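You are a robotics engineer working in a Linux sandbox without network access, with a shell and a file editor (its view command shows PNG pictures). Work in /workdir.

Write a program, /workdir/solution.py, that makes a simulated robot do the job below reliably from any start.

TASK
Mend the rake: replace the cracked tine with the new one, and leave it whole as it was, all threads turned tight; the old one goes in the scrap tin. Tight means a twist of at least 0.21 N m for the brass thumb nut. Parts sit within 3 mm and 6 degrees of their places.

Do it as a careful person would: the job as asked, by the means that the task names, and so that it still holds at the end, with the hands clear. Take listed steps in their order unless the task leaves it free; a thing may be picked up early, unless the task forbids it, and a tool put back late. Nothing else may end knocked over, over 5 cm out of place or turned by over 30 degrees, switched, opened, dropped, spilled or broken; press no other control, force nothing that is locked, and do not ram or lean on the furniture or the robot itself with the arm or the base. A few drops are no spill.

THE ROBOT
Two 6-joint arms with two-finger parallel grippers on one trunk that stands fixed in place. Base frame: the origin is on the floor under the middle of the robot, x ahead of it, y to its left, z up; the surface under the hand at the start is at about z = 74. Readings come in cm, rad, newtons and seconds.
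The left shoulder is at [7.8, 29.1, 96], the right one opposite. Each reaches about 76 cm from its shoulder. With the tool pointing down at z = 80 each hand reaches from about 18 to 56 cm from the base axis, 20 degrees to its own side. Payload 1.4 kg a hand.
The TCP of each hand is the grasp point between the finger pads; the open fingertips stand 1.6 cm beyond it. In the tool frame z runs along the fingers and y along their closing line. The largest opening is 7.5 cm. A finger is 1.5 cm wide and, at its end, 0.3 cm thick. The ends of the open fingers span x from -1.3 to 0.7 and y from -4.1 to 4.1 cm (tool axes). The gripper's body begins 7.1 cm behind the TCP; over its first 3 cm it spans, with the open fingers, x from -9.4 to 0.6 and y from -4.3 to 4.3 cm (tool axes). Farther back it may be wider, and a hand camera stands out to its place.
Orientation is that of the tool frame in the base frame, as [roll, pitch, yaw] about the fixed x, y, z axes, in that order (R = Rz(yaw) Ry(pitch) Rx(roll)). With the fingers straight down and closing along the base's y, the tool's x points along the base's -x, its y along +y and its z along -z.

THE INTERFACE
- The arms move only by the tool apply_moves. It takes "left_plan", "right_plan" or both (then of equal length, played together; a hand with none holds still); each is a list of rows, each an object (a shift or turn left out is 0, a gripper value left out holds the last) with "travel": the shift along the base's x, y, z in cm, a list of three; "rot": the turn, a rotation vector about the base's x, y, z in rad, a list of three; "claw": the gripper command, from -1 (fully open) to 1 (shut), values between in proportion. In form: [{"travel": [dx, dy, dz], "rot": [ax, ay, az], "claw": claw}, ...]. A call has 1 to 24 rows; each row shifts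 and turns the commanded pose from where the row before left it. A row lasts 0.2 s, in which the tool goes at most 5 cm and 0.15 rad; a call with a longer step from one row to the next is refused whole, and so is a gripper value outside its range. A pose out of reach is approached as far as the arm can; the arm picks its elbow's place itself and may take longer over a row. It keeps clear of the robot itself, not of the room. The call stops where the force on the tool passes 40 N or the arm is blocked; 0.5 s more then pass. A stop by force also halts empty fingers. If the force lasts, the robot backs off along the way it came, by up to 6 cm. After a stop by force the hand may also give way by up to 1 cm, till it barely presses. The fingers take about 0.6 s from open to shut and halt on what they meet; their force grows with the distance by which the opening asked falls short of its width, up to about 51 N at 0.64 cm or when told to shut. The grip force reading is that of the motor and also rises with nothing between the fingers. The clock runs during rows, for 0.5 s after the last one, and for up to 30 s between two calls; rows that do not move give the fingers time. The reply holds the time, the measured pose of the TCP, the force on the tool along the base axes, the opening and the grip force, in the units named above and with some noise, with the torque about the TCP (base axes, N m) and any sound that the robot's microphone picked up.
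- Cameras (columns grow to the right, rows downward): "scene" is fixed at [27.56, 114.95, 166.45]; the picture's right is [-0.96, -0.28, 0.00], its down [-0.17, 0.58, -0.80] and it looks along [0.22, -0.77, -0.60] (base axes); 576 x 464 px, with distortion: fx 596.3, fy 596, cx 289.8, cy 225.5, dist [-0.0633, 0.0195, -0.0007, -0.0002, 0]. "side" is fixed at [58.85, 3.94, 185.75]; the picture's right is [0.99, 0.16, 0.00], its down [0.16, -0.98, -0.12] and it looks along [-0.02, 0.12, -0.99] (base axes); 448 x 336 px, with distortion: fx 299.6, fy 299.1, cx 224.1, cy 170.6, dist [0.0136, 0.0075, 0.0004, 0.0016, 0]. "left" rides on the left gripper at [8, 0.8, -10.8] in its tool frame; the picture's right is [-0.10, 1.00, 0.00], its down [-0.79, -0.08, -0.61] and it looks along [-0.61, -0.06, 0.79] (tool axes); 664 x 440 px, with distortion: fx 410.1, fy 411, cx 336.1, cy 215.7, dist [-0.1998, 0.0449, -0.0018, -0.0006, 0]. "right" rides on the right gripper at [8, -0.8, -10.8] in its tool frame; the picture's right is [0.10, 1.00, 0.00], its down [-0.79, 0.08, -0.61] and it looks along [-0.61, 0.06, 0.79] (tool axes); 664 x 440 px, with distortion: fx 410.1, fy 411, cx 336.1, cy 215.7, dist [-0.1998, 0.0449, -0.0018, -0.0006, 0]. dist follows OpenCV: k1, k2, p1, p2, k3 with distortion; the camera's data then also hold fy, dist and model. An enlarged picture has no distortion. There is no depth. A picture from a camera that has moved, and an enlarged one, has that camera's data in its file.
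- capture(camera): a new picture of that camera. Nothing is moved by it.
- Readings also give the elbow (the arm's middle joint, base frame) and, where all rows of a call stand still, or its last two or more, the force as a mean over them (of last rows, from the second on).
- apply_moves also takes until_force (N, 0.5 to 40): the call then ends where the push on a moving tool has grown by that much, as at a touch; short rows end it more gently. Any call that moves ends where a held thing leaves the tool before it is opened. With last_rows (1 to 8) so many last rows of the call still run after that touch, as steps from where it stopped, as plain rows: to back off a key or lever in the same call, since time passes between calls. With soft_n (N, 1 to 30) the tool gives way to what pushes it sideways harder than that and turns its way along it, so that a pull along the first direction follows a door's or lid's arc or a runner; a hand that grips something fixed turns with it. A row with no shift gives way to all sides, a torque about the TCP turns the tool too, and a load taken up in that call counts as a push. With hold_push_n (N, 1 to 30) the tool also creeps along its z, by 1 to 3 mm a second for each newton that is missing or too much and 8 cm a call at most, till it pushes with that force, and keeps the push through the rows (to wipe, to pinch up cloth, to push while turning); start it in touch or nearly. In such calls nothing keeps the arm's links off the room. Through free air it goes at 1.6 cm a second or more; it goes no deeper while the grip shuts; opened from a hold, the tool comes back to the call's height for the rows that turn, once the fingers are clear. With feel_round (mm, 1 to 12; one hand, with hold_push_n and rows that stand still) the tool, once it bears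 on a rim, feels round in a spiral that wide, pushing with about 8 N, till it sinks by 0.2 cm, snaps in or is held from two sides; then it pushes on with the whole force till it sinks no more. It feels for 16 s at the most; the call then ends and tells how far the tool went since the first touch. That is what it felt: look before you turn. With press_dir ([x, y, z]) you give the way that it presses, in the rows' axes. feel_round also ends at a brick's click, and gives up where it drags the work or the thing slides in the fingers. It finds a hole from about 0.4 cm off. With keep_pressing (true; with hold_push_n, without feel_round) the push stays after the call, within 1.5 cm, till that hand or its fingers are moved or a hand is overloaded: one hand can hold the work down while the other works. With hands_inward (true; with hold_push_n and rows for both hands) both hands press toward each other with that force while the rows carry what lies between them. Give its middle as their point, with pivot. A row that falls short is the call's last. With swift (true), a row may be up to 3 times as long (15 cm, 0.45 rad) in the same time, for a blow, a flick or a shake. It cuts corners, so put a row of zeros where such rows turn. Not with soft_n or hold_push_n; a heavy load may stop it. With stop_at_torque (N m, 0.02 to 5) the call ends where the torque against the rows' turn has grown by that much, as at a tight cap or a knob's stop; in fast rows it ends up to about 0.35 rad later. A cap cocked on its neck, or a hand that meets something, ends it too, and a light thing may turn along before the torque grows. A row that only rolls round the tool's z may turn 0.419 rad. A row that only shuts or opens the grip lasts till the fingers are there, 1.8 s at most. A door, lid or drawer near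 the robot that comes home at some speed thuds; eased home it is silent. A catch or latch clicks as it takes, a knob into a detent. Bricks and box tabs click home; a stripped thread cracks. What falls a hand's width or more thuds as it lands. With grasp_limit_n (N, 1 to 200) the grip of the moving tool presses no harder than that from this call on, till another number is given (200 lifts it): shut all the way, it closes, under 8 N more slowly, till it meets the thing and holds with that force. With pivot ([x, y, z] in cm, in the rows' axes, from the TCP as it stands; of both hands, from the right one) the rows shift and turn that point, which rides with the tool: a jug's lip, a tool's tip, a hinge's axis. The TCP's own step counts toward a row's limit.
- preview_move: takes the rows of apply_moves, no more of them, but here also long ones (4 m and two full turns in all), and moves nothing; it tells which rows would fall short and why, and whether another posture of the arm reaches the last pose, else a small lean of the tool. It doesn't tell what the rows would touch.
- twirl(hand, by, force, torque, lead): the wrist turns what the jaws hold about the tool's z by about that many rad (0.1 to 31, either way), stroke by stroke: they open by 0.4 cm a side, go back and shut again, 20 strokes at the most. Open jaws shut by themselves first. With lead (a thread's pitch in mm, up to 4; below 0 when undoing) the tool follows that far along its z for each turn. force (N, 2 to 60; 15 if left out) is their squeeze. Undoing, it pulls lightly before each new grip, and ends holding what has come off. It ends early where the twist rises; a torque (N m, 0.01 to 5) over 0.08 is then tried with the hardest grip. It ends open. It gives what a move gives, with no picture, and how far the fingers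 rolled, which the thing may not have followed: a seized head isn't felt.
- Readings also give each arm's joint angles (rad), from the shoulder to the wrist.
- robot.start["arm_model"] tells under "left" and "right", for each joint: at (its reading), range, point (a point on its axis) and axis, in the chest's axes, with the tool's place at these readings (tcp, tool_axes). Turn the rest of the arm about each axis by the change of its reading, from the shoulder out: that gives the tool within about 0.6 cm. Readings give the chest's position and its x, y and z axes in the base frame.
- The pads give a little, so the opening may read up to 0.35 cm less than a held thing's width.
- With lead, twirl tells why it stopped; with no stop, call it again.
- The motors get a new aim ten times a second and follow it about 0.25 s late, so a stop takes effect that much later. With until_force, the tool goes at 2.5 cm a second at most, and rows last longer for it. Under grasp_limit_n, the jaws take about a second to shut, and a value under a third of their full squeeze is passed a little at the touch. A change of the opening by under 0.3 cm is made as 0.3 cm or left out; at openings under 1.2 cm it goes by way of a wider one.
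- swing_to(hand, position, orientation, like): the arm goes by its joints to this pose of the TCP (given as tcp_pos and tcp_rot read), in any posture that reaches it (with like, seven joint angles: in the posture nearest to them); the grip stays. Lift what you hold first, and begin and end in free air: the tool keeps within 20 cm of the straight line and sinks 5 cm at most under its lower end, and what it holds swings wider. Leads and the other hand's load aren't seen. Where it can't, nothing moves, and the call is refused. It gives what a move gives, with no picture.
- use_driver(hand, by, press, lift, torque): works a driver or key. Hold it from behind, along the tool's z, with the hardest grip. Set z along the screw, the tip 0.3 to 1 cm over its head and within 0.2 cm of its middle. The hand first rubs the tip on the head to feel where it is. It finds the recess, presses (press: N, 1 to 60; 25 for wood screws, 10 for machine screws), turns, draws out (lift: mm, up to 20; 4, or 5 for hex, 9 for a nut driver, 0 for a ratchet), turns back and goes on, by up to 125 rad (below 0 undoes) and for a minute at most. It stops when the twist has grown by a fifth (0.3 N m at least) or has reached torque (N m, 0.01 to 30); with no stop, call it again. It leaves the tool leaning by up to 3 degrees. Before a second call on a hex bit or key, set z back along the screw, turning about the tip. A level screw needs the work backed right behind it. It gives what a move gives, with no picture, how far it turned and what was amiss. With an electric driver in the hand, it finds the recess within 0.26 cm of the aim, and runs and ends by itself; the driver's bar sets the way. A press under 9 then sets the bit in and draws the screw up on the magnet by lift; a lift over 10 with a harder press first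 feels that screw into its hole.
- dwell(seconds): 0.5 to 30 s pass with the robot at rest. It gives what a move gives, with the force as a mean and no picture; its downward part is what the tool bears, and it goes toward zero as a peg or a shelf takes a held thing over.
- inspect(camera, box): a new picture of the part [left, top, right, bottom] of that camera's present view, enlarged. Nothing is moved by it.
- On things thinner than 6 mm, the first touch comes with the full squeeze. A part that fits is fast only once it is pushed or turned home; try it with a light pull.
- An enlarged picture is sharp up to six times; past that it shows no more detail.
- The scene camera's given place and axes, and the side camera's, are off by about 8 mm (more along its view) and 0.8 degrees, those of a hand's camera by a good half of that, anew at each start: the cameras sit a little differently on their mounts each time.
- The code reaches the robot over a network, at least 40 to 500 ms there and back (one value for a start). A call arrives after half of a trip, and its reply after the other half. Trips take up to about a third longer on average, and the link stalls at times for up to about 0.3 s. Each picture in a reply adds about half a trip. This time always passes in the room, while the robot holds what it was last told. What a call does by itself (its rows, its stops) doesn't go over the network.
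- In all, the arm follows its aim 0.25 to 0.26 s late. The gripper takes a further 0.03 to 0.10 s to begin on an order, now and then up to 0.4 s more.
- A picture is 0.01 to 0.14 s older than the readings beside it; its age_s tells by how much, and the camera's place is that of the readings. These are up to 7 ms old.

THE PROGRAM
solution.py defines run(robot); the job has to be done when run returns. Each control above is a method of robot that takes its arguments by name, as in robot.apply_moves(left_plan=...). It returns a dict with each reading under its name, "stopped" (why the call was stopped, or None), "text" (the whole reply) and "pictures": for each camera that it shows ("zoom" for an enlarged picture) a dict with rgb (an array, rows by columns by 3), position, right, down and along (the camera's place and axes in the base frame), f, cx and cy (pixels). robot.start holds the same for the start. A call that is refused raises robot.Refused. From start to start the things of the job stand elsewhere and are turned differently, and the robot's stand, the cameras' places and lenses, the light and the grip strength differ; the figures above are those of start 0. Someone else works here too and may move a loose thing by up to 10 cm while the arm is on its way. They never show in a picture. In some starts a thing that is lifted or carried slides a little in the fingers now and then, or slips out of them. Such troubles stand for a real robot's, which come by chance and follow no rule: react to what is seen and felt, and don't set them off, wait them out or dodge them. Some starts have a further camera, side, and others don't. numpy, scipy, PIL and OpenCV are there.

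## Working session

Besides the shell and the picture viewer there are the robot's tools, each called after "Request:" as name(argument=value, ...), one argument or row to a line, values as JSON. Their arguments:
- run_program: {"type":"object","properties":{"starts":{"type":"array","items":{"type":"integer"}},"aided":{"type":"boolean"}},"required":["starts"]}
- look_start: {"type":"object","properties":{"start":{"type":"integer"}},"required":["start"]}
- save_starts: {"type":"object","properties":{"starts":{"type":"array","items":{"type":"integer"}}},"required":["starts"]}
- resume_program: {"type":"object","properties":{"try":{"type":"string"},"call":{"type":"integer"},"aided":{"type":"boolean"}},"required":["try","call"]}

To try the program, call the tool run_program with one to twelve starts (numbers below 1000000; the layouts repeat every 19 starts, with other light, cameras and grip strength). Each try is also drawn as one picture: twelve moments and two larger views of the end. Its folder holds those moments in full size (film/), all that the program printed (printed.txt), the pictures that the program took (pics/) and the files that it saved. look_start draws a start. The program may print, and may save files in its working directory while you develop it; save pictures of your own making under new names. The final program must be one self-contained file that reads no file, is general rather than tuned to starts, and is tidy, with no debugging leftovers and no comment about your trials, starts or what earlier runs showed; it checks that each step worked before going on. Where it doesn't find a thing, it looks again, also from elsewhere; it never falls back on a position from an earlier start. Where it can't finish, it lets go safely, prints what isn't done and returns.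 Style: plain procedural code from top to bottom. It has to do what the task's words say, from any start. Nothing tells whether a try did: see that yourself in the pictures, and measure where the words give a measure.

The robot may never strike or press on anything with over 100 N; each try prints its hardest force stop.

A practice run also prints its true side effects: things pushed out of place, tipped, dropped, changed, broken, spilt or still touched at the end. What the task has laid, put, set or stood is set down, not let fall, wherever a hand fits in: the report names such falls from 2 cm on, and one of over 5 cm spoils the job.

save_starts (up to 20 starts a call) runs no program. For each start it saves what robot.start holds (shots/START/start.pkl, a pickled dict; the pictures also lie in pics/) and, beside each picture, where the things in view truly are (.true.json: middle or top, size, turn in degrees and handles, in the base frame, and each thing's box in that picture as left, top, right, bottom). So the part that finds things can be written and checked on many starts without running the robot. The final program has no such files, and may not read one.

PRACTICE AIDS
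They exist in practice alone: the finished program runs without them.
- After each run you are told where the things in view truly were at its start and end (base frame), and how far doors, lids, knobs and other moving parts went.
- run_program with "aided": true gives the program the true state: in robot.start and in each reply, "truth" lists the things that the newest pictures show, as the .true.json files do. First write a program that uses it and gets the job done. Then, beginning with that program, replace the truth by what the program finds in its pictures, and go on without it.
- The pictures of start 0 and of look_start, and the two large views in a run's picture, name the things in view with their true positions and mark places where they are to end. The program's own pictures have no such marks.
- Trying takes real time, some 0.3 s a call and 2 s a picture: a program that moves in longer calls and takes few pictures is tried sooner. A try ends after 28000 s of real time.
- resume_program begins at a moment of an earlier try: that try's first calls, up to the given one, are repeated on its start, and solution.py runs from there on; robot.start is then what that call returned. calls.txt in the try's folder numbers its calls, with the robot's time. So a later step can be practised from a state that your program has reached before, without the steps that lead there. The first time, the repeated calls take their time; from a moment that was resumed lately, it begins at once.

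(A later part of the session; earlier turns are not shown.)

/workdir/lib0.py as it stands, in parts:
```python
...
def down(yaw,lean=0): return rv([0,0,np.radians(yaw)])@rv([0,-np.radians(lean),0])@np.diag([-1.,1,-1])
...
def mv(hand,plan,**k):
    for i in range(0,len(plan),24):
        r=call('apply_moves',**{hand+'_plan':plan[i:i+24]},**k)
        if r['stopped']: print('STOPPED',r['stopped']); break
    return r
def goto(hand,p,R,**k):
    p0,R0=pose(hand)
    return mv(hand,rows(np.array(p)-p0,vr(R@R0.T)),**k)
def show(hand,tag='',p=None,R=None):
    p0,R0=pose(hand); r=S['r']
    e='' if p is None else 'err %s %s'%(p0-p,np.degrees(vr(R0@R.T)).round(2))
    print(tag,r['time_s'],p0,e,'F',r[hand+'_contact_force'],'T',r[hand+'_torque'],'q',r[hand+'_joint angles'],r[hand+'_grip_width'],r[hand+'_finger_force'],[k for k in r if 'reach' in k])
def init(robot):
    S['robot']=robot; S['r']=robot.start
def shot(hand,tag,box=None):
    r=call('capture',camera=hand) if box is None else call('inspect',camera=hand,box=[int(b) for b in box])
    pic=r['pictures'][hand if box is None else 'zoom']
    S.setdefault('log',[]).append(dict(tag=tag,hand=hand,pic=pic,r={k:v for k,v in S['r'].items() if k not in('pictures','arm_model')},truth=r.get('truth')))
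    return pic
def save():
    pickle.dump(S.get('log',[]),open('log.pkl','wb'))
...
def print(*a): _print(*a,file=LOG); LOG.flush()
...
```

View /workdir/v/a.png

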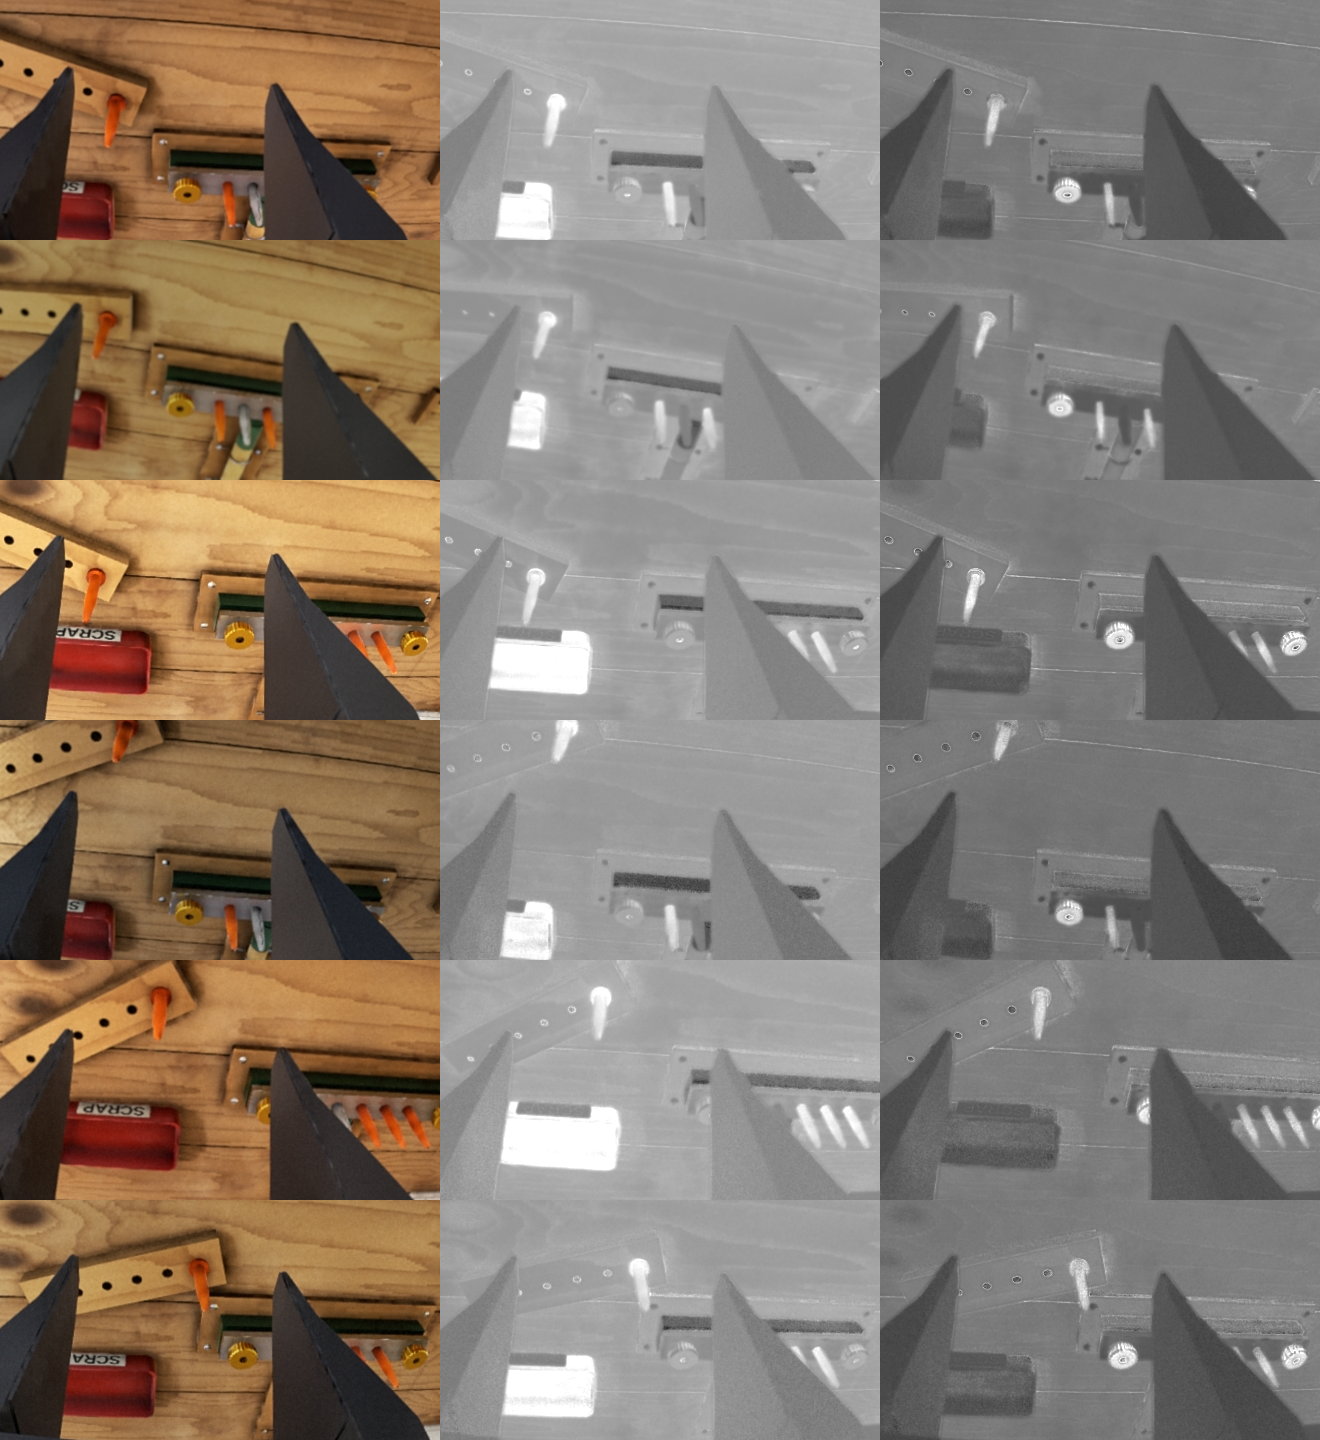

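```bash
cd /workdir; cat > vis.py <<'EOF'
import cv2
import numpy as np
from scipy.spatial import ConvexHull
from scipy.spatial.transform import Rotation

UP = np.array([0.0, 0.0, 1.0])


def unit(v):
    return v / (np.linalg.norm(v, axis=-1, keepdims=True) + 1e-12)


def frame(p=(0, 0, 0), turn=(0, 0, 0)):
    T = np.eye(4)
    T[:3, :3] = Rotation.from_rotvec(turn).as_matrix()
    T[:3, 3] = p
    return T


def inv(T):
    return np.linalg.inv(T)


def carry(T, p):
    return np.asarray(p, float) @ T[:3, :3].T + T[:3, 3]


def turn_of(R):
    return Rotation.from_matrix(R[:3, :3]).as_rotvec()


# Colour of each material as (log brightness, log red/green, log green/blue), relative to the bench.
TONES = {"wood": (0, 0, 0), "green": (-1.2, -0.7, -0.1), "orange": (0, 0.55, 0.6), "brass": (0, 0, 1.0),
         "steel": (0.1, -0.25, -0.45), "grey": (0, -0.3, -0.45), "red": (-0.7, 0.9, -0.4),
         "finger": (-1.1, -0.35, -0.6), "dark": (-2.0, -0.2, -0.2), "any": (0, 0, 0)}
NAMES = list(TONES)
TONE = np.array([TONES[n] for n in NAMES]) * [0.5, 1, 1]


def solid(points, material, sharp=True):
    points = np.array(points, float)
    hull = ConvexHull(points)
    planes = hull.equations
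    ends, sides = [], []
    for i, (corners, beside) in enumerate(zip(hull.simplices, hull.neighbors)):
        for k, j in enumerate(beside):
            if j > i and planes[i, :3] @ planes[j, :3] < 0.99999:
                ends.append(points[np.delete(corners, k)])
                sides.append(planes[[i, j]])
    middle = points.mean(0)
    return dict(planes=np.unique(planes.round(6), axis=0), ends=np.array(ends), sides=np.array(sides),
                material=NAMES.index(material), sharp=sharp, middle=middle, points=points,
                radius=np.linalg.norm(points - middle, axis=1).max())


def box(x, y, z, material, sharp=True):
    return solid([(a, b, c) for a in x for b in y for c in z], material, sharp)


def lathe(profile, material, x=0.0, y=0.0, sharp=True):
    a = np.arange(24) * np.pi / 12
    return solid([(x + r * c, y + r * s, z) for r, z in profile for c, s in zip(np.cos(a), np.sin(a))],
                 material, sharp)


def tones(rgb):
    light = np.log(rgb.astype(np.float32) + 12)
    return np.dstack([0.5 * light.mean(2), light[..., 0] - light[..., 1], light[..., 1] - light[..., 2]])


def make_view(pic, T):
    return dict(T=T, f=np.array([pic["f"], pic.get("fy", pic["f"])]), c=np.array([pic["cx"], pic["cy"]]) - 0.5,
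                dist=np.array(pic.get("dist", np.zeros(5)), float), rgb=pic["rgb"], tones=tones(pic["rgb"]))


def project(view, points):
    q = carry(inv(view["T"]), points)
    x, y = (q[..., i] / np.maximum(q[..., 2], 0.1) for i in (0, 1))
    k1, k2, p1, p2, k3 = view["dist"]
    r = np.minimum(x * x + y * y, 1.6)
    g = 1 + r * (k1 + r * (k2 + r * k3))
    return np.stack([x * g + 2 * p1 * x * y + p2 * (r + 2 * x * x),
                     y * g + 2 * p2 * x * y + p1 * (r + 2 * y * y)], -1) * view["f"] + view["c"]


def rays(view, pixels):
    K = np.array([[view["f"][0], 0, view["c"][0]], [0, view["f"][1], view["c"][1]], [0, 0, 1]])
    q = cv2.undistortPoints(np.array(pixels, float).reshape(-1, 1, 2), K, view["dist"])[:, 0]
    return unit(np.c_[q, np.ones(len(q))]) @ view["T"][:3, :3].T


def first_hit(eye, ways, bodies):
    depth = np.full(len(ways), np.inf)
    which = np.full(len(ways), -1)
    material = np.zeros(len(ways), int)
    n = 0
    for solids, T in bodies:
        o, d = carry(inv(T), eye), ways @ T[:3, :3]
        for s in solids:
            m = s["middle"] - o
            near = np.flatnonzero(m @ m - (d @ m) ** 2 < s["radius"] ** 2)
            slope = d[near] @ s["planes"][:, :3].T
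            t = -(s["planes"][:, :3] @ o + s["planes"][:, 3]) / np.where(slope == 0, 1e-12, slope)
            enter = np.where(slope < 0, t, 0).max(1, initial=0)
            hit = (enter < np.where(slope >= 0, t, np.inf).min(1, initial=np.inf)) & (enter < depth[near])
            depth[near[hit]], which[near[hit]], material[near[hit]] = enter[hit], n, s["material"]
            n += 1
    return which, material, depth


def outline(view, solids, T, others, spacing=4.0):
    """Visible outline points of a body: place (body axes), outward normal (pixels), colour step, weight, solid."""
    eye = view["T"][:3, 3]
    o = carry(inv(T), eye)
    found = []
    for n, s in enumerate(solids):
        facing = s["sides"][..., :3] @ o + s["sides"][..., 3] > 0
        rim = (facing[:, 0] != facing[:, 1]) & s["sharp"]
        for (a, b), side in zip(s["ends"][rim], s["sides"][rim]):
            normal = unit(np.cross(b - a, a - o))
            normal *= np.sign(normal @ (side[0, :3] + side[1, :3]))
            length = np.linalg.norm(np.cross(unit(a - o), unit(b - o))) * view["f"][0] / spacing
            count = int(min(length, 150)) + 1
            at = a + np.outer((np.arange(count) + 0.5) / count, b - a)
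            found.append(np.c_[at, np.tile([*normal, min(1, length / count), n], (count, 1))])
    found = np.vstack(found)
    p, out = carry(T, found[:, :3]), found[:, 3:6] @ T[:3, :3].T
    u = project(view, p)
    seen = ((u > 4) & (u < np.array(view["rgb"].shape[1::-1]) - 5)).all(1) & ((p - eye) @ view["T"][:3, 2] > 2)
    found, p, out, u = found[seen], p[seen], out[seen], u[seen]
    bodies = [(solids, T)] + list(others)
    own, inside, _ = first_hit(eye, unit(p - 0.04 * out - eye), bodies)
    _, outside, behind = first_hit(eye, unit(p + 0.06 * out - eye), bodies)
    step = unit(TONE[inside] - TONE[outside])
    vague = (inside == NAMES.index("any")) | (outside == NAMES.index("any"))
    step[vague] = 0
    good = (own == found[:, 7]) & (inside != outside) & (behind > np.linalg.norm(p - eye, axis=1) - 1.0)
    along = unit(project(view, p + 0.01 * np.cross(out, unit(p - eye))) - u)
    normal = np.c_[along[:, 1], -along[:, 0]]
    normal *= np.sign(((project(view, p + 0.01 * out) - u) * normal).sum(1))[:, None]
    return dict(at=found[good, :3], normal=normal[good], step=step[good], weight=found[good, 6],
                part=found[good, 7].astype(int))


def edge_strength(view, u, rim, reach, blur):
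    """How much like the expected edge the picture is, at each pixel along each outline point's normal."""
    offsets = np.arange(-reach - 1, reach + 2)
    grid = (u[:, None] + offsets[None, :, None] * rim["normal"][:, None]).astype(np.float32)
    image = view.setdefault(("blur", blur), None)
    if image is None:
        image = view["blur", blur] = cv2.GaussianBlur(view["tones"], (0, 0), blur)
    line = cv2.remap(image, grid[..., 0], grid[..., 1], cv2.INTER_LINEAR, borderMode=cv2.BORDER_REPLICATE)
    drop = (line[:, :-2] - line[:, 2:]) * (1 + blur)
    signed = np.einsum("nkc,nc->nk", drop, rim["step"])
    return np.where(rim["step"].any(1)[:, None], signed, 0.6 * np.linalg.norm(drop, axis=2))


def find_edges(view, u, rim, reach, blur):
    strength = edge_strength(view, u, rim, reach, blur)
    a, b, c = strength[:, :-2], strength[:, 1:-1], strength[:, 2:]
    offsets = np.arange(1 - reach, reach)
    merit = np.where((b >= a) & (b > c) & (b > 0.08), np.sqrt(np.abs(b)), 0) * np.exp(-(offsets / reach) ** 2)
    i, k = np.arange(len(u)), merit.argmax(1)
    a, b, c = a[i, k], b[i, k], c[i, k]
    return offsets[k] + 0.5 * (a - c) / np.minimum(a - 2 * b + c, -1e-6), np.clip(b / 0.3, 0, 1) * (merit[i, k] > 0)


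def nudged(T, x, about):
    return frame(about + x[:3], x[3:]) @ frame(-about) @ T


def fit(view, solids, T0, others, slack, about, search=1.0):
    """Pose of a body whose outline best matches the picture, near T0."""
    T, x = T0, np.zeros(6)
    prior = np.diag(1 / np.square(slack)) if np.ndim(slack) == 1 else slack
    rim = outline(view, solids, T, others)
    if len(rim["at"]) < 12:
        return dict(T=T0, share=0.0, count=0, info=prior, x=x)
    scale = view["f"][0] / np.median(np.linalg.norm(carry(T, rim["at"]) - view["T"][:3, 3], axis=1))
    shift = np.zeros(2)
    if search:
        reach = int(1.5 * search * scale) + 4
        strength = np.clip(edge_strength(view, project(view, carry(T, rim["at"])), rim, reach, 2.0), 0, 0.4)
        span = np.arange(-int(search * scale), int(search * scale) + 1, 2.0)
        shifts = np.stack(np.meshgrid(span, span), -1).reshape(-1, 2)
        pick = np.arange(0, len(strength), len(strength) // 400 + 1)
        index = np.rint(shifts @ rim["normal"][pick].T).astype(int) + reach
        score = strength[pick, index] @ rim["weight"][pick]
        shift = shifts[np.argmax(score * (1 - 0.1 * (shifts ** 2).sum(1) / (search * scale) ** 2))]
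    for n, (width, blur) in enumerate([(0.35, 2.0), (0.25, 1.5), (0.18, 1.5), (0.12, 1.0), (0.08, 1.0), (0.08, 1.0)]):
        if n in (1, 3):
            rim = outline(view, solids, T, others)
            if len(rim["at"]) < 12:
                return dict(T=T0, share=0.0, count=0, info=prior, x=x)
        reach = max(4, int(width * scale))
        u = project(view, carry(T, rim["at"]))
        offset, trust = find_edges(view, u + shift, rim, reach, blur)
        goal = ((u + shift) * rim["normal"]).sum(1) + offset
        shift = np.zeros(2)
        tolerance = max(0.8, reach / 4)
        for k in range(4):
            place = [(project(view, carry(nudged(T0, x + d, about), rim["at"])) * rim["normal"]).sum(1)
                     for d in np.vstack([np.zeros(6), 1e-4 * np.eye(6)])]
            J = (np.array(place[1:]) - place[0]).T / 1e-4
            miss = goal - place[0]
            w = rim["weight"] * trust / (1 + ((offset if k == 0 else miss) / tolerance) ** 2) ** (1 if k < 2 else 2)
            w = w / (2.5 * tolerance) ** 2
            info = J.T @ (J * w[:, None])
            x = x + np.linalg.solve(info + prior, J.T @ (w * miss) - prior @ x)
        T = nudged(T0, x, about)
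    met = (trust > 0.3) & (np.abs(miss) < max(1.5, 0.04 * scale))
    return dict(T=T, x=x, info=info, share=rim["weight"] @ met / rim["weight"].sum(), count=rim["weight"] @ met,
                rim=rim, met=met, miss=miss, trust=trust, scale=scale)
EOF
cat > dbg.py <<'EOF'
from vis import *
import pickle
np.set_printoptions(precision=3,suppress=True,linewidth=200)
def picT(pic):
    T=np.eye(4); A=np.array([pic['right'],pic['down'],pic['along']]).T
    T[:3,:3]=Rotation.from_matrix(A).as_matrix(); T[:3,3]=pic['position']; return T
def toolT(r,h):
    T=np.eye(4); T[:3,:3]=Rotation.from_euler('xyz',r[h+'_tcp_rot']).as_matrix(); T[:3,3]=r[h+'_tcp_pos']; return T
def draw(view,res,img=None,k=1):
    if img is None: img=cv2.resize(view['rgb'][...,::-1].copy(),None,fx=k,fy=k,interpolation=cv2.INTER_CUBIC)
    if 'rim' not in res: return img
    u=(project(view,carry(res['T'],res['rim']['at']))+0.5)*k-0.5
    for p,m in zip(u,res['met']):
        cv2.circle(img,(int(p[0]*16),int(p[1]*16)),12,(255,255,0) if m else (255,0,255),-1,cv2.LINE_AA,4)
    return img
def grid(ims,out,cols=3,scale=1):
    h=max(i.shape[0] for i in ims); w=max(i.shape[1] for i in ims)
    M=np.zeros((h*((len(ims)+cols-1)//cols),w*cols,3),np.uint8)
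    for k,i in enumerate(ims): M[(k//cols)*h:(k//cols)*h+i.shape[0],(k%cols)*w:(k%cols)*w+i.shape[1]]=i
    if scale!=1: M=cv2.resize(M,None,fx=scale,fy=scale,interpolation=cv2.INTER_AREA)
    cv2.imwrite(out,M)
EOF
cat > geo1.py <<'EOF'
from dbg import *
P=dict(hx=1.8,hy=12.0,hz=1.0,sx=2.8,sy=13.0,sr=0.42,sz=1.0,tr=0.6,tz=7.2,tr2=0.3,nr=1.48,nz=5.0,cr=0.85,hr=0.42)
def rake(P):
    S=[box((-P['hx'],P['hx']),(-P['hy'],P['hy']),(P['hz'],3.0),'green'),
       box((-1.6,1.6),(-12,12),(3.5,4.28),'any'),box((-1.6,1.6),(-12,12),(4.28,4.3),'steel')]
    S+=[lathe([(P['sr'],P['sz']),(P['sr'],P['sz']+.05),(P['sr']*.6,P['sz']+0.2)],'steel',x*P['sx'],y*P['sy']) for x in(-1,1) for y in (-1,1)]
    for k in range(-2,3): S+=[lathe([(P['tr'],4.3),(P['tr'],P['tz']),(P['tr2'],9.8)],'grey' if k==-1 else 'orange',0,2.8*k)]
    for y in (-10,10): S+=[lathe([(P['cr'],4.3),(P['cr'],P['nz'])],'brass',0,y),lathe([(P['nr'],P['nz']),(P['nr'],5.92),(P['nr']-.08,6.0)],'brass',0,y),lathe([(P['hr'],6.0),(P['hr'],6.01)],'dark',0,y)]
    S+=[box((1.8,30),(-1.4,1.4),(1,3.3),'any',False)]
    return S
def fingers(w,m=0.3):
    return [solid([(x,s*(w/2+y),z) for x,y,z in [(0.6+m,-m,1.6+m),(-.3-m,-m,1.6+m),(0.6+m,.3+m,1.6+m),(-.3-m,.3+m,1.6+m),(0.6+m,-m,-6),(0.6+m,2.3+m,-5),(-6,-m,-5),(-6,2,-5)]],'finger',False) for s in(-1,1)]
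if __name__=='__main__':
  L=pickle.load(open('runs/004_start8/log.pkl','rb'))
  ims=[];S=rake(P);TR=frame([49.5,5,74])
  for e in L[:9]:
    v=make_view(e['pic'],picT(e['pic'])); Tt=toolT(e['r'],'right')
    full='dist' in e['pic']
    T0=TR if full else T
    res=fit(v,S,T0,[(fingers(7.5),Tt)],[1,1,1,.1,.1,.1],Tt[:3,3],2.0 if full else 0.3)
    if full: res=fit(v,S,res['T'],[(fingers(7.5),Tt)],[1,1,1,.1,.1,.1],Tt[:3,3],0.3)
    if full: T=res['T']
    D=TR@inv(res['T'])
    print(res['share'],res['count'],carry(D,Tt[:3,3])-Tt[:3,3],np.degrees(turn_of(D)))
    ims.append(draw(v,res))
  grid(ims,'v/a.png')
EOF
time python3 geo1.py
```

```text
0.7352928984290414 409.44226615310436 [-0.659 -0.949 -0.723] [-1.861  2.524 -0.376]
0.8215060249506801 301.46329088831084 [-0.523 -0.777 -0.849] [-2.29   2.267 -1.58 ]
0.6217297402333054 338.1415256939333 [-0.752 -0.836 -0.708] [-2.263  2.591 -1.313]
0.7670982795431647 266.89861543490423 [-0.514 -0.989  0.14 ] [-1.564  2.02  -0.437]
0.693021234008215 350.06823763526756 [-0.642 -0.781  0.031] [-2.307  1.129 -0.882]
0.6709166507940529 392.1353057059944 [-0.346 -0.867  0.234] [-1.877  3.003 -0.666]
0.6614886588722938 256.5331098016572 [-0.119 -1.264  0.135] [-1.846  2.5   -0.451]
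0.6031802849301976 284.00316725860654 [-0.163 -1.202  0.029] [-1.917  2.182 -0.512]
0.6336730691951332 420.83772483843194 [-0.118 -1.273 -0.047] [-1.36   2.227 -0.321]
real	0m2.221s
user	0m2.251s
sys	0m0.154s
```

View /workdir/v/a.png

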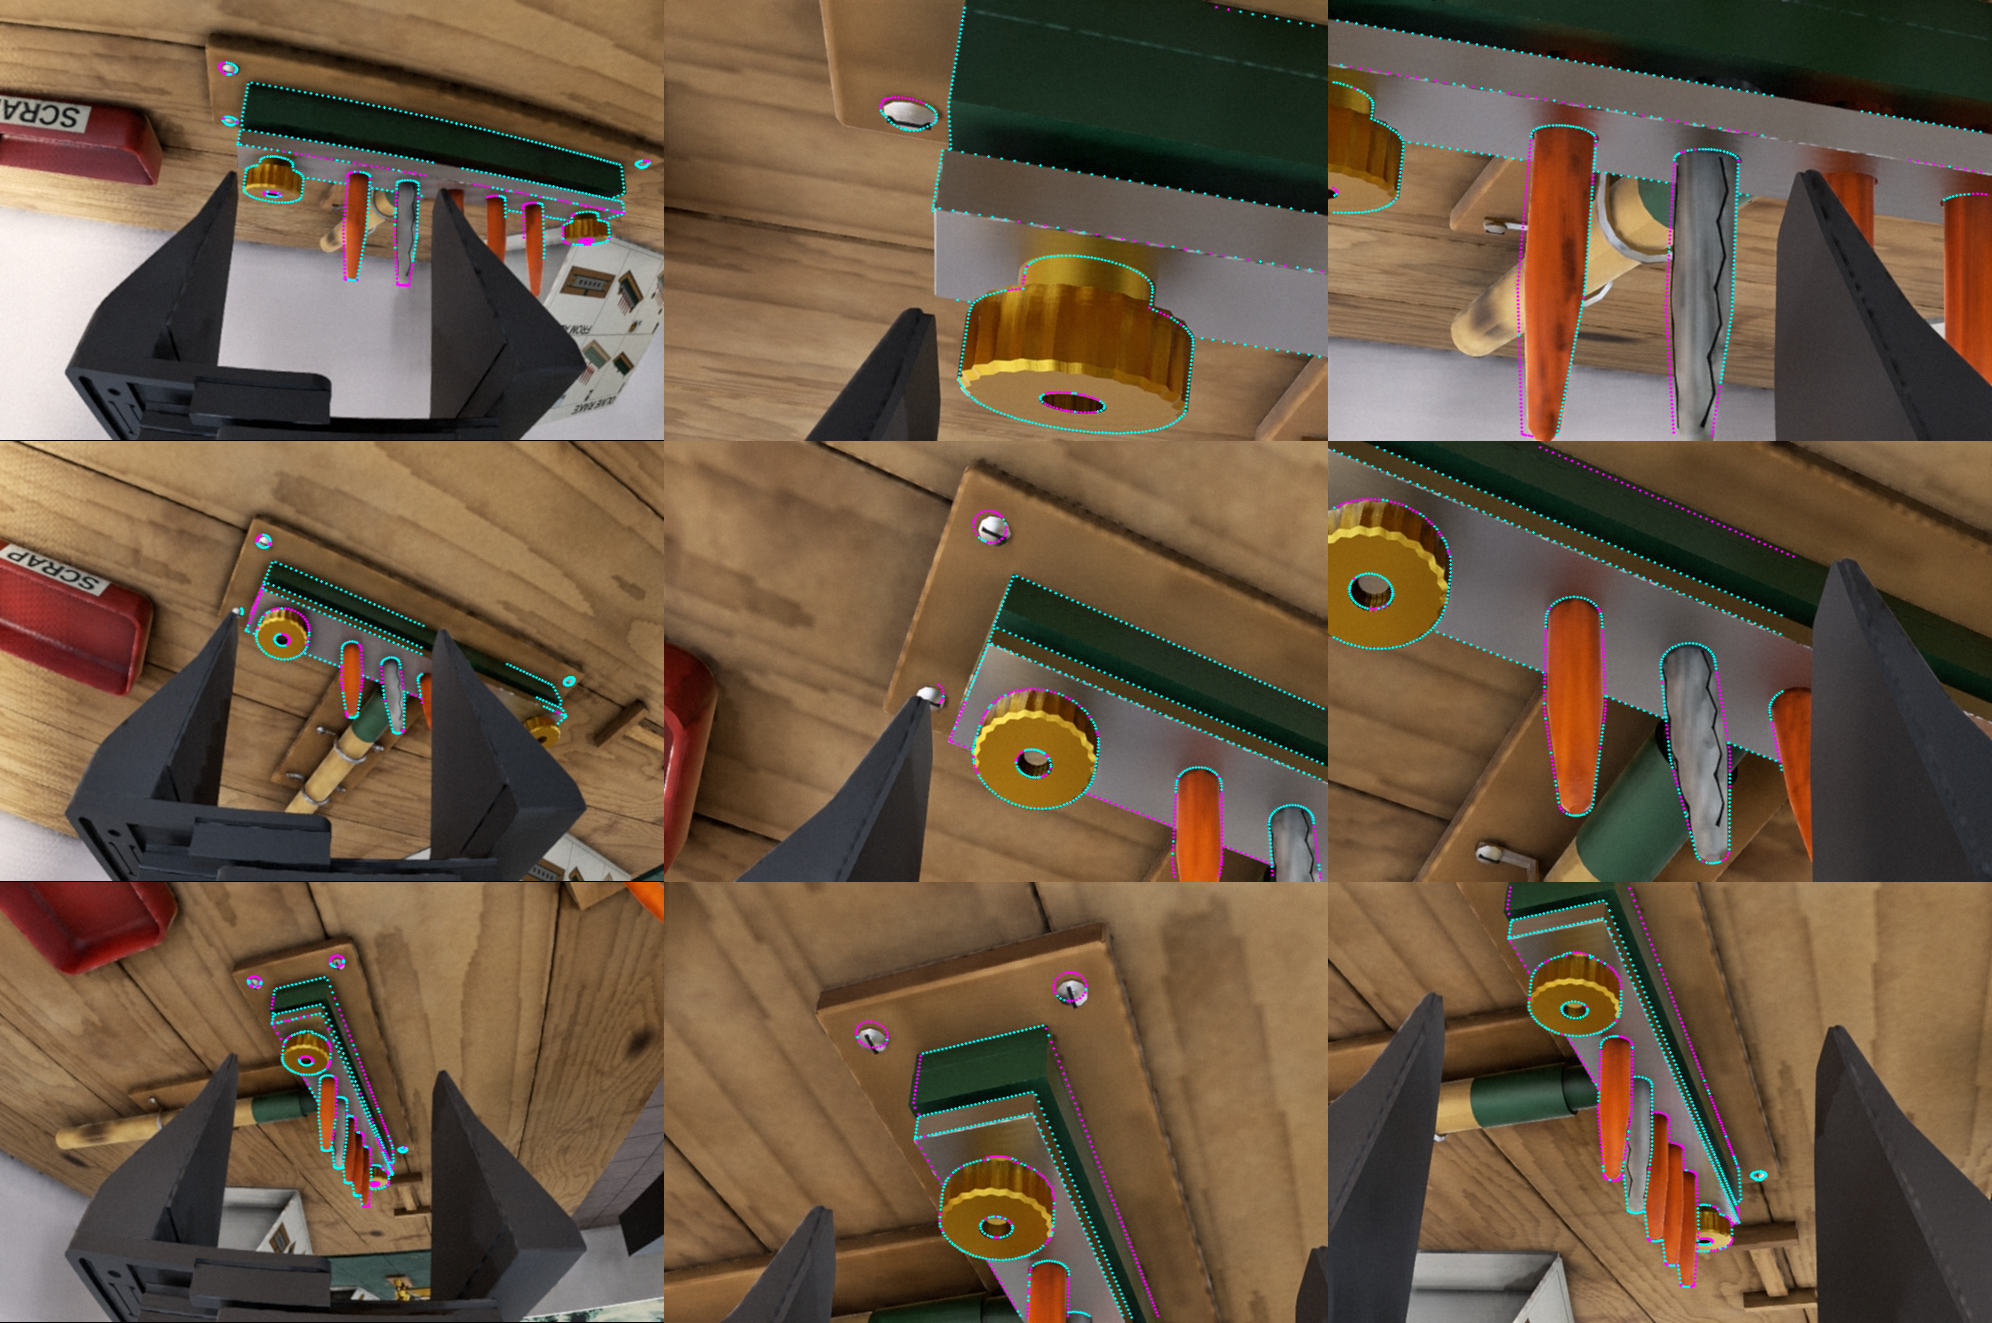

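```bash
cd /workdir; cat > exp.py <<'EOF'
def run(robot):
    init(robot)
    ry=[t for t in robot.start['truth'] if t['name']=='keeper bar'][0]['centre'][1]
    rng=np.random.default_rng(int(abs(robot.start['pictures']['scene']['position'][0])*100))
    for h,s in (('left',1),('right',-1)):
        goto(h,[30,30*s,95],down(0,0))
    for h,s in (('left',1),('right',-1)):
        goto(h,[36,20*s,90],down(0,0))
        shot(h,'f75',[166,110,498,330])
        mv(h,[{'claw':0.2}]); shot(h,'f30',[222,130,442,276]); shot(h,'ffull')
        mv(h,[{'claw':-1}])
        for k in range(9):
            yaw=-s*rng.uniform(-15,75); lean=rng.uniform(8,35)
            if k==0: yaw,lean=-s*20,20
            y=ry+s*rng.uniform(3,10); z=rng.uniform(87.5,91)
            R=down(yaw,lean); p=np.array([49.5,y,z])+R@[0,0,-rng.uniform(0,3)]-[rng.uniform(0,3),0,0]
            goto(h,p,R); show(h,'v',p,R); shot(h,'rake')
            if k<2: shot(h,'rakez',[166,40,498,260])
        goto(h,[30,30*s,95],down(0,0))
    save()
EOF
cat lib0.py exp.py > solution.py
```

```text
(no output)
```

Request:
run_program(
  starts=[0,3,5,9,11,14],
  aided=true,
)

```text
start 0: the program ran to its end; ended at 54 s after 56 calls; force stops 0; side effects: none; picture: runs/005_start0/film.png
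truly, at the start (base frame, cm): tine middle [49.5, 10.6, 79.8], turned -90.0 degrees; tine middle [49.5, 7.8, 79.8], turned -90.0 degrees; tine middle [49.5, 5.0, 79.8], turned -90.0 degrees; tine middle [40.9, -12.8, 78.8], turned -108.0 degrees; tine middle [49.5, -0.6, 79.8], turned -90.0 degrees; keeper bar middle [49.5, 5.0, 77.9], turned -90.0 degrees; brass thumb nut middle [49.5, 15.0, 79.1], turned -90.0 degrees; brass thumb nut middle [49.5, -5.0, 79.1], turned -90.0 degrees; cracked tine middle [49.5, 2.2, 79.8], turned -90.0 degrees; rake scrap top [58.5, -21.0, 74.4], turned -90.0 degrees; tine block middle [38.7, -19.9, 75.0], turned -108.0 degrees; bar rest middle [48.5, 35.0, 74.7], turned -90.0 degrees; scrap tin middle [58.5, -21.0, 75.5], turned -90.0 degrees
truly, at the end (base frame, cm): tine middle [49.5, 10.6, 79.8], turned -90.0 degrees; tine middle [49.5, 7.8, 79.8], turned -90.0 degrees; tine middle [49.5, 5.0, 79.8], turned -90.0 degrees; tine middle [40.9, -12.8, 78.8], turned -108.0 degrees; tine middle [49.5, -0.6, 79.8], turned -90.0 degrees; keeper bar middle [49.5, 5.0, 77.9], turned -90.0 degrees; brass thumb nut middle [49.5, 15.0, 79.1], turned -90.0 degrees; brass thumb nut middle [49.5, -5.0, 79.1], turned -90.0 degrees; cracked tine middle [49.5, 2.2, 79.8], turned -90.0 degrees; rake scrap top [58.5, -21.0, 74.4], turned -90.0 degrees; tine block middle [38.7, -19.9, 75.0], turned -108.0 degrees; bar rest middle [48.5, 35.0, 74.7], turned -90.0 degrees; scrap tin middle [58.5, -21.0, 75.5], turned -90.0 degrees

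start 3: the program ran to its end; ended at 57 s after 56 calls; force stops 0; side effects: none; picture: runs/005_start3/film.png
truly, at the start (base frame, cm): tine middle [49.5, 10.6, 79.8], turned -90.0 degrees; tine middle [49.5, 7.8, 79.8], turned -90.0 degrees; tine middle [49.5, 5.0, 79.8], turned -90.0 degrees; tine middle [42.1, -14.1, 78.8], turned -85.0 degrees; tine middle [49.5, -0.6, 79.8], turned -90.0 degrees; keeper bar middle [49.5, 5.0, 77.9], turned -90.0 degrees; brass thumb nut middle [49.5, 15.0, 79.1], turned -90.0 degrees; brass thumb nut middle [49.5, -5.0, 79.1], turned -90.0 degrees; cracked tine middle [49.5, 2.2, 79.8], turned -90.0 degrees; rake scrap top [58.5, -21.0, 74.4], turned -90.0 degrees; tine block middle [42.8, -21.5, 75.0], turned -85.0 degrees; bar rest middle [48.5, 35.0, 74.7], turned -90.0 degrees; scrap tin middle [58.5, -21.0, 75.5], turned -90.0 degrees
truly, at the end (base frame, cm): tine middle [49.5, 10.6, 79.8], turned -90.0 degrees; tine middle [49.5, 7.8, 79.8], turned -90.0 degrees; tine middle [49.5, 5.0, 79.8], turned -90.0 degrees; tine middle [42.1, -14.1, 78.8], turned -85.0 degrees; tine middle [49.5, -0.6, 79.8], turned -90.0 degrees; keeper bar middle [49.5, 5.0, 77.9], turned -90.0 degrees; brass thumb nut middle [49.5, 15.0, 79.1], turned -90.0 degrees; brass thumb nut middle [49.5, -5.0, 79.1], turned -90.0 degrees; cracked tine middle [49.5, 2.2, 79.8], turned -90.0 degrees; rake scrap top [58.5, -21.0, 74.4], turned -90.0 degrees; tine block middle [42.8, -21.5, 75.0], turned -85.0 degrees; bar rest middle [48.5, 35.0, 74.7], turned -90.0 degrees; scrap tin middle [58.5, -21.0, 75.5], turned -90.0 degrees

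start 5: the program ran to its end; ended at 73 s after 56 calls; force stops 0; side effects: none; picture: runs/005_start5/film.png
truly, at the start (base frame, cm): tine middle [49.5, 10.6, 79.8], turned -90.0 degrees; tine middle [49.5, 7.8, 79.8], turned -90.0 degrees; tine middle [49.5, 5.0, 79.8], turned -90.0 degrees; tine middle [45.8, -19.4, 78.8], turned -113.0 degrees; tine middle [49.5, -0.6, 79.8], turned -90.0 degrees; keeper bar middle [49.5, 5.0, 77.9], turned -90.0 degrees; brass thumb nut middle [49.5, 15.0, 79.1], turned -90.0 degrees; brass thumb nut middle [49.5, -5.0, 79.1], turned -90.0 degrees; cracked tine middle [49.5, 2.2, 79.8], turned -90.0 degrees; rake scrap top [58.5, -21.0, 74.4], turned -90.0 degrees; tine block middle [42.9, -26.4, 75.0], turned -113.0 degrees; bar rest middle [48.5, 35.0, 74.7], turned -90.0 degrees; scrap tin middle [58.5, -21.0, 75.5], turned -90.0 degrees
truly, at the end (base frame, cm): tine middle [49.5, 10.6, 79.8], turned -90.0 degrees; tine middle [49.5, 7.8, 79.8], turned -90.0 degrees; tine middle [49.5, 5.0, 79.8], turned -90.0 degrees; tine middle [45.8, -19.4, 78.8], turned -113.0 degrees; tine middle [49.5, -0.6, 79.8], turned -90.0 degrees; keeper bar middle [49.5, 5.0, 77.9], turned -90.0 degrees; brass thumb nut middle [49.5, 15.0, 79.1], turned -90.0 degrees; brass thumb nut middle [49.5, -5.0, 79.1], turned -90.0 degrees; cracked tine middle [49.5, 2.2, 79.8], turned -90.0 degrees; rake scrap top [58.5, -21.0, 74.4], turned -90.0 degrees; tine block middle [42.9, -26.4, 75.0], turned -113.0 degrees; bar rest middle [48.5, 35.0, 74.7], turned -90.0 degrees; scrap tin middle [58.5, -21.0, 75.5], turned -90.0 degrees

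start 9: the program ran to its end; ended at 49 s after 56 calls; force stops 0; side effects: none; picture: runs/005_start9/film.png
truly, at the start (base frame, cm): tine middle [49.5, 0.6, 79.8], turned -90.0 degrees; tine middle [49.5, -2.2, 79.8], turned -90.0 degrees; tine middle [49.5, -5.0, 79.8], turned -90.0 degrees; tine middle [41.0, -26.2, 78.8], turned -120.0 degrees; tine middle [49.5, -10.6, 79.8], turned -90.0 degrees; keeper bar middle [49.5, -5.0, 77.9], turned -90.0 degrees; brass thumb nut middle [49.5, 5.0, 79.1], turned -90.0 degrees; brass thumb nut middle [49.5, -15.0, 79.1], turned -90.0 degrees; cracked tine middle [49.5, -7.8, 79.8], turned -90.0 degrees; rake scrap top [58.5, -31.0, 74.4], turned -90.0 degrees; tine block middle [37.2, -32.7, 75.0], turned -120.0 degrees; bar rest middle [48.5, 25.0, 74.7], turned -90.0 degrees; scrap tin middle [58.5, -31.0, 75.5], turned -90.0 degrees
truly, at the end (base frame, cm): tine middle [49.5, 0.6, 79.8], turned -90.0 degrees; tine middle [49.5, -2.2, 79.8], turned -90.0 degrees; tine middle [49.5, -5.0, 79.8], turned -90.0 degrees; tine middle [41.0, -26.2, 78.8], turned -120.0 degrees; tine middle [49.5, -10.6, 79.8], turned -90.0 degrees; keeper bar middle [49.5, -5.0, 77.9], turned -90.0 degrees; brass thumb nut middle [49.5, 5.0, 79.1], turned -90.0 degrees; brass thumb nut middle [49.5, -15.0, 79.1], turned -90.0 degrees; cracked tine middle [49.5, -7.8, 79.8], turned -90.0 degrees; rake scrap top [58.5, -31.0, 74.4], turned -90.0 degrees; tine block middle [37.2, -32.7, 75.0], turned -120.0 degrees; bar rest middle [48.5, 25.0, 74.7], turned -90.0 degrees; scrap tin middle [58.5, -31.0, 75.5], turned -90.0 degrees

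start 11: the program ran to its end; ended at 54 s after 56 calls; force stops 0; side effects: none; picture: runs/005_start11/film.png
truly, at the start (base frame, cm): tine middle [49.5, 15.6, 79.8], turned -90.0 degrees; tine middle [49.5, 12.8, 79.8], turned -90.0 degrees; tine middle [49.5, 10.0, 79.8], turned -90.0 degrees; tine middle [39.7, -11.4, 78.8], turned -59.0 degrees; tine middle [49.5, 4.4, 79.8], turned -90.0 degrees; keeper bar middle [49.5, 10.0, 77.9], turned -90.0 degrees; brass thumb nut middle [49.5, 20.0, 79.1], turned -90.0 degrees; brass thumb nut middle [49.5, 0.0, 79.1], turned -90.0 degrees; cracked tine middle [49.5, 7.2, 79.8], turned -90.0 degrees; rake scrap top [58.5, -16.0, 74.4], turned -90.0 degrees; tine block middle [43.6, -17.8, 75.0], turned -59.0 degrees; bar rest middle [48.5, 40.0, 74.7], turned -90.0 degrees; scrap tin middle [58.5, -16.0, 75.5], turned -90.0 degrees
truly, at the end (base frame, cm): tine middle [49.5, 15.6, 79.8], turned -90.0 degrees; tine middle [49.5, 12.8, 79.8], turned -90.0 degrees; tine middle [49.5, 10.0, 79.8], turned -90.0 degrees; tine middle [39.7, -11.4, 78.8], turned -59.0 degrees; tine middle [49.5, 4.4, 79.8], turned -90.0 degrees; keeper bar middle [49.5, 10.0, 77.9], turned -90.0 degrees; brass thumb nut middle [49.5, 20.0, 79.1], turned -90.0 degrees; brass thumb nut middle [49.5, 0.0, 79.1], turned -90.0 degrees; cracked tine middle [49.5, 7.2, 79.8], turned -90.0 degrees; rake scrap top [58.5, -16.0, 74.4], turned -90.0 degrees; tine block middle [43.6, -17.8, 75.0], turned -59.0 degrees; bar rest middle [48.5, 40.0, 74.7], turned -90.0 degrees; scrap tin middle [58.5, -16.0, 75.5], turned -90.0 degrees

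start 14: the program ran to its end; ended at 75 s after 56 calls; force stops 0; side effects: none; picture: runs/005_start14/film.png
truly, at the start (base frame, cm): tine middle [49.5, 10.6, 79.8], turned -90.0 degrees; tine middle [49.5, 7.8, 79.8], turned -90.0 degrees; tine middle [49.5, 5.0, 79.8], turned -90.0 degrees; tine middle [41.4, -10.1, 78.8], turned -74.0 degrees; tine middle [49.5, -0.6, 79.8], turned -90.0 degrees; keeper bar middle [49.5, 5.0, 77.9], turned -90.0 degrees; brass thumb nut middle [49.5, 15.0, 79.1], turned -90.0 degrees; brass thumb nut middle [49.5, -5.0, 79.1], turned -90.0 degrees; cracked tine middle [49.5, 2.2, 79.8], turned -90.0 degrees; rake scrap top [58.5, -21.0, 74.4], turned -90.0 degrees; tine block middle [43.5, -17.3, 75.0], turned -74.0 degrees; bar rest middle [48.5, 35.0, 74.7], turned -90.0 degrees; scrap tin middle [58.5, -21.0, 75.5], turned -90.0 degrees
truly, at the end (base frame, cm): tine middle [49.5, 10.6, 79.8], turned -90.0 degrees; tine middle [49.5, 7.8, 79.8], turned -90.0 degrees; tine middle [49.5, 5.0, 79.8], turned -90.0 degrees; tine middle [41.4, -10.1, 78.8], turned -74.0 degrees; tine middle [49.5, -0.6, 79.8], turned -90.0 degrees; keeper bar middle [49.5, 5.0, 77.9], turned -90.0 degrees; brass thumb nut middle [49.5, 15.0, 79.1], turned -90.0 degrees; brass thumb nut middle [49.5, -5.0, 79.1], turned -90.0 degrees; cracked tine middle [49.5, 2.2, 79.8], turned -90.0 degrees; rake scrap top [58.5, -21.0, 74.4], turned -90.0 degrees; tine block middle [43.5, -17.3, 75.0], turned -74.0 degrees; bar rest middle [48.5, 35.0, 74.7], turned -90.0 degrees; scrap tin middle [58.5, -21.0, 75.5], turned -90.0 degrees
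```

```bash
cd /workdir; python3 - <<'EOF'
from dbg import *
ims=[]
L=pickle.load(open('runs/005_start5/log.pkl','rb'))
for e in L:
    if e['tag'] in('f75','f30','ffull'):
        v=make_view(e['pic'],picT(e['pic']))
        im=(255*(v['rgb']/255.)**0.6).astype(np.uint8)[...,::-1].copy()
        Tt=toolT(e['r'],e['hand']); w=e['r'][e['hand']+'_grip_width']
        for s in(-1,1):
            for p in [(0.6,0,1.6),(-.3,0,1.6),(0.6,.3,1.6),(0,0,0),(.6,0,-5),(-5,0,-5)]:
                u=project(v,carry(Tt,[p[0],s*(w/2+p[1]),p[2]])); cv2.circle(im,tuple(int(x) for x in u),2,(0,0,255),-1)
        ims.append(im)
grid(ims,'v/a.png')
EOF
```

```text
(no output)
```

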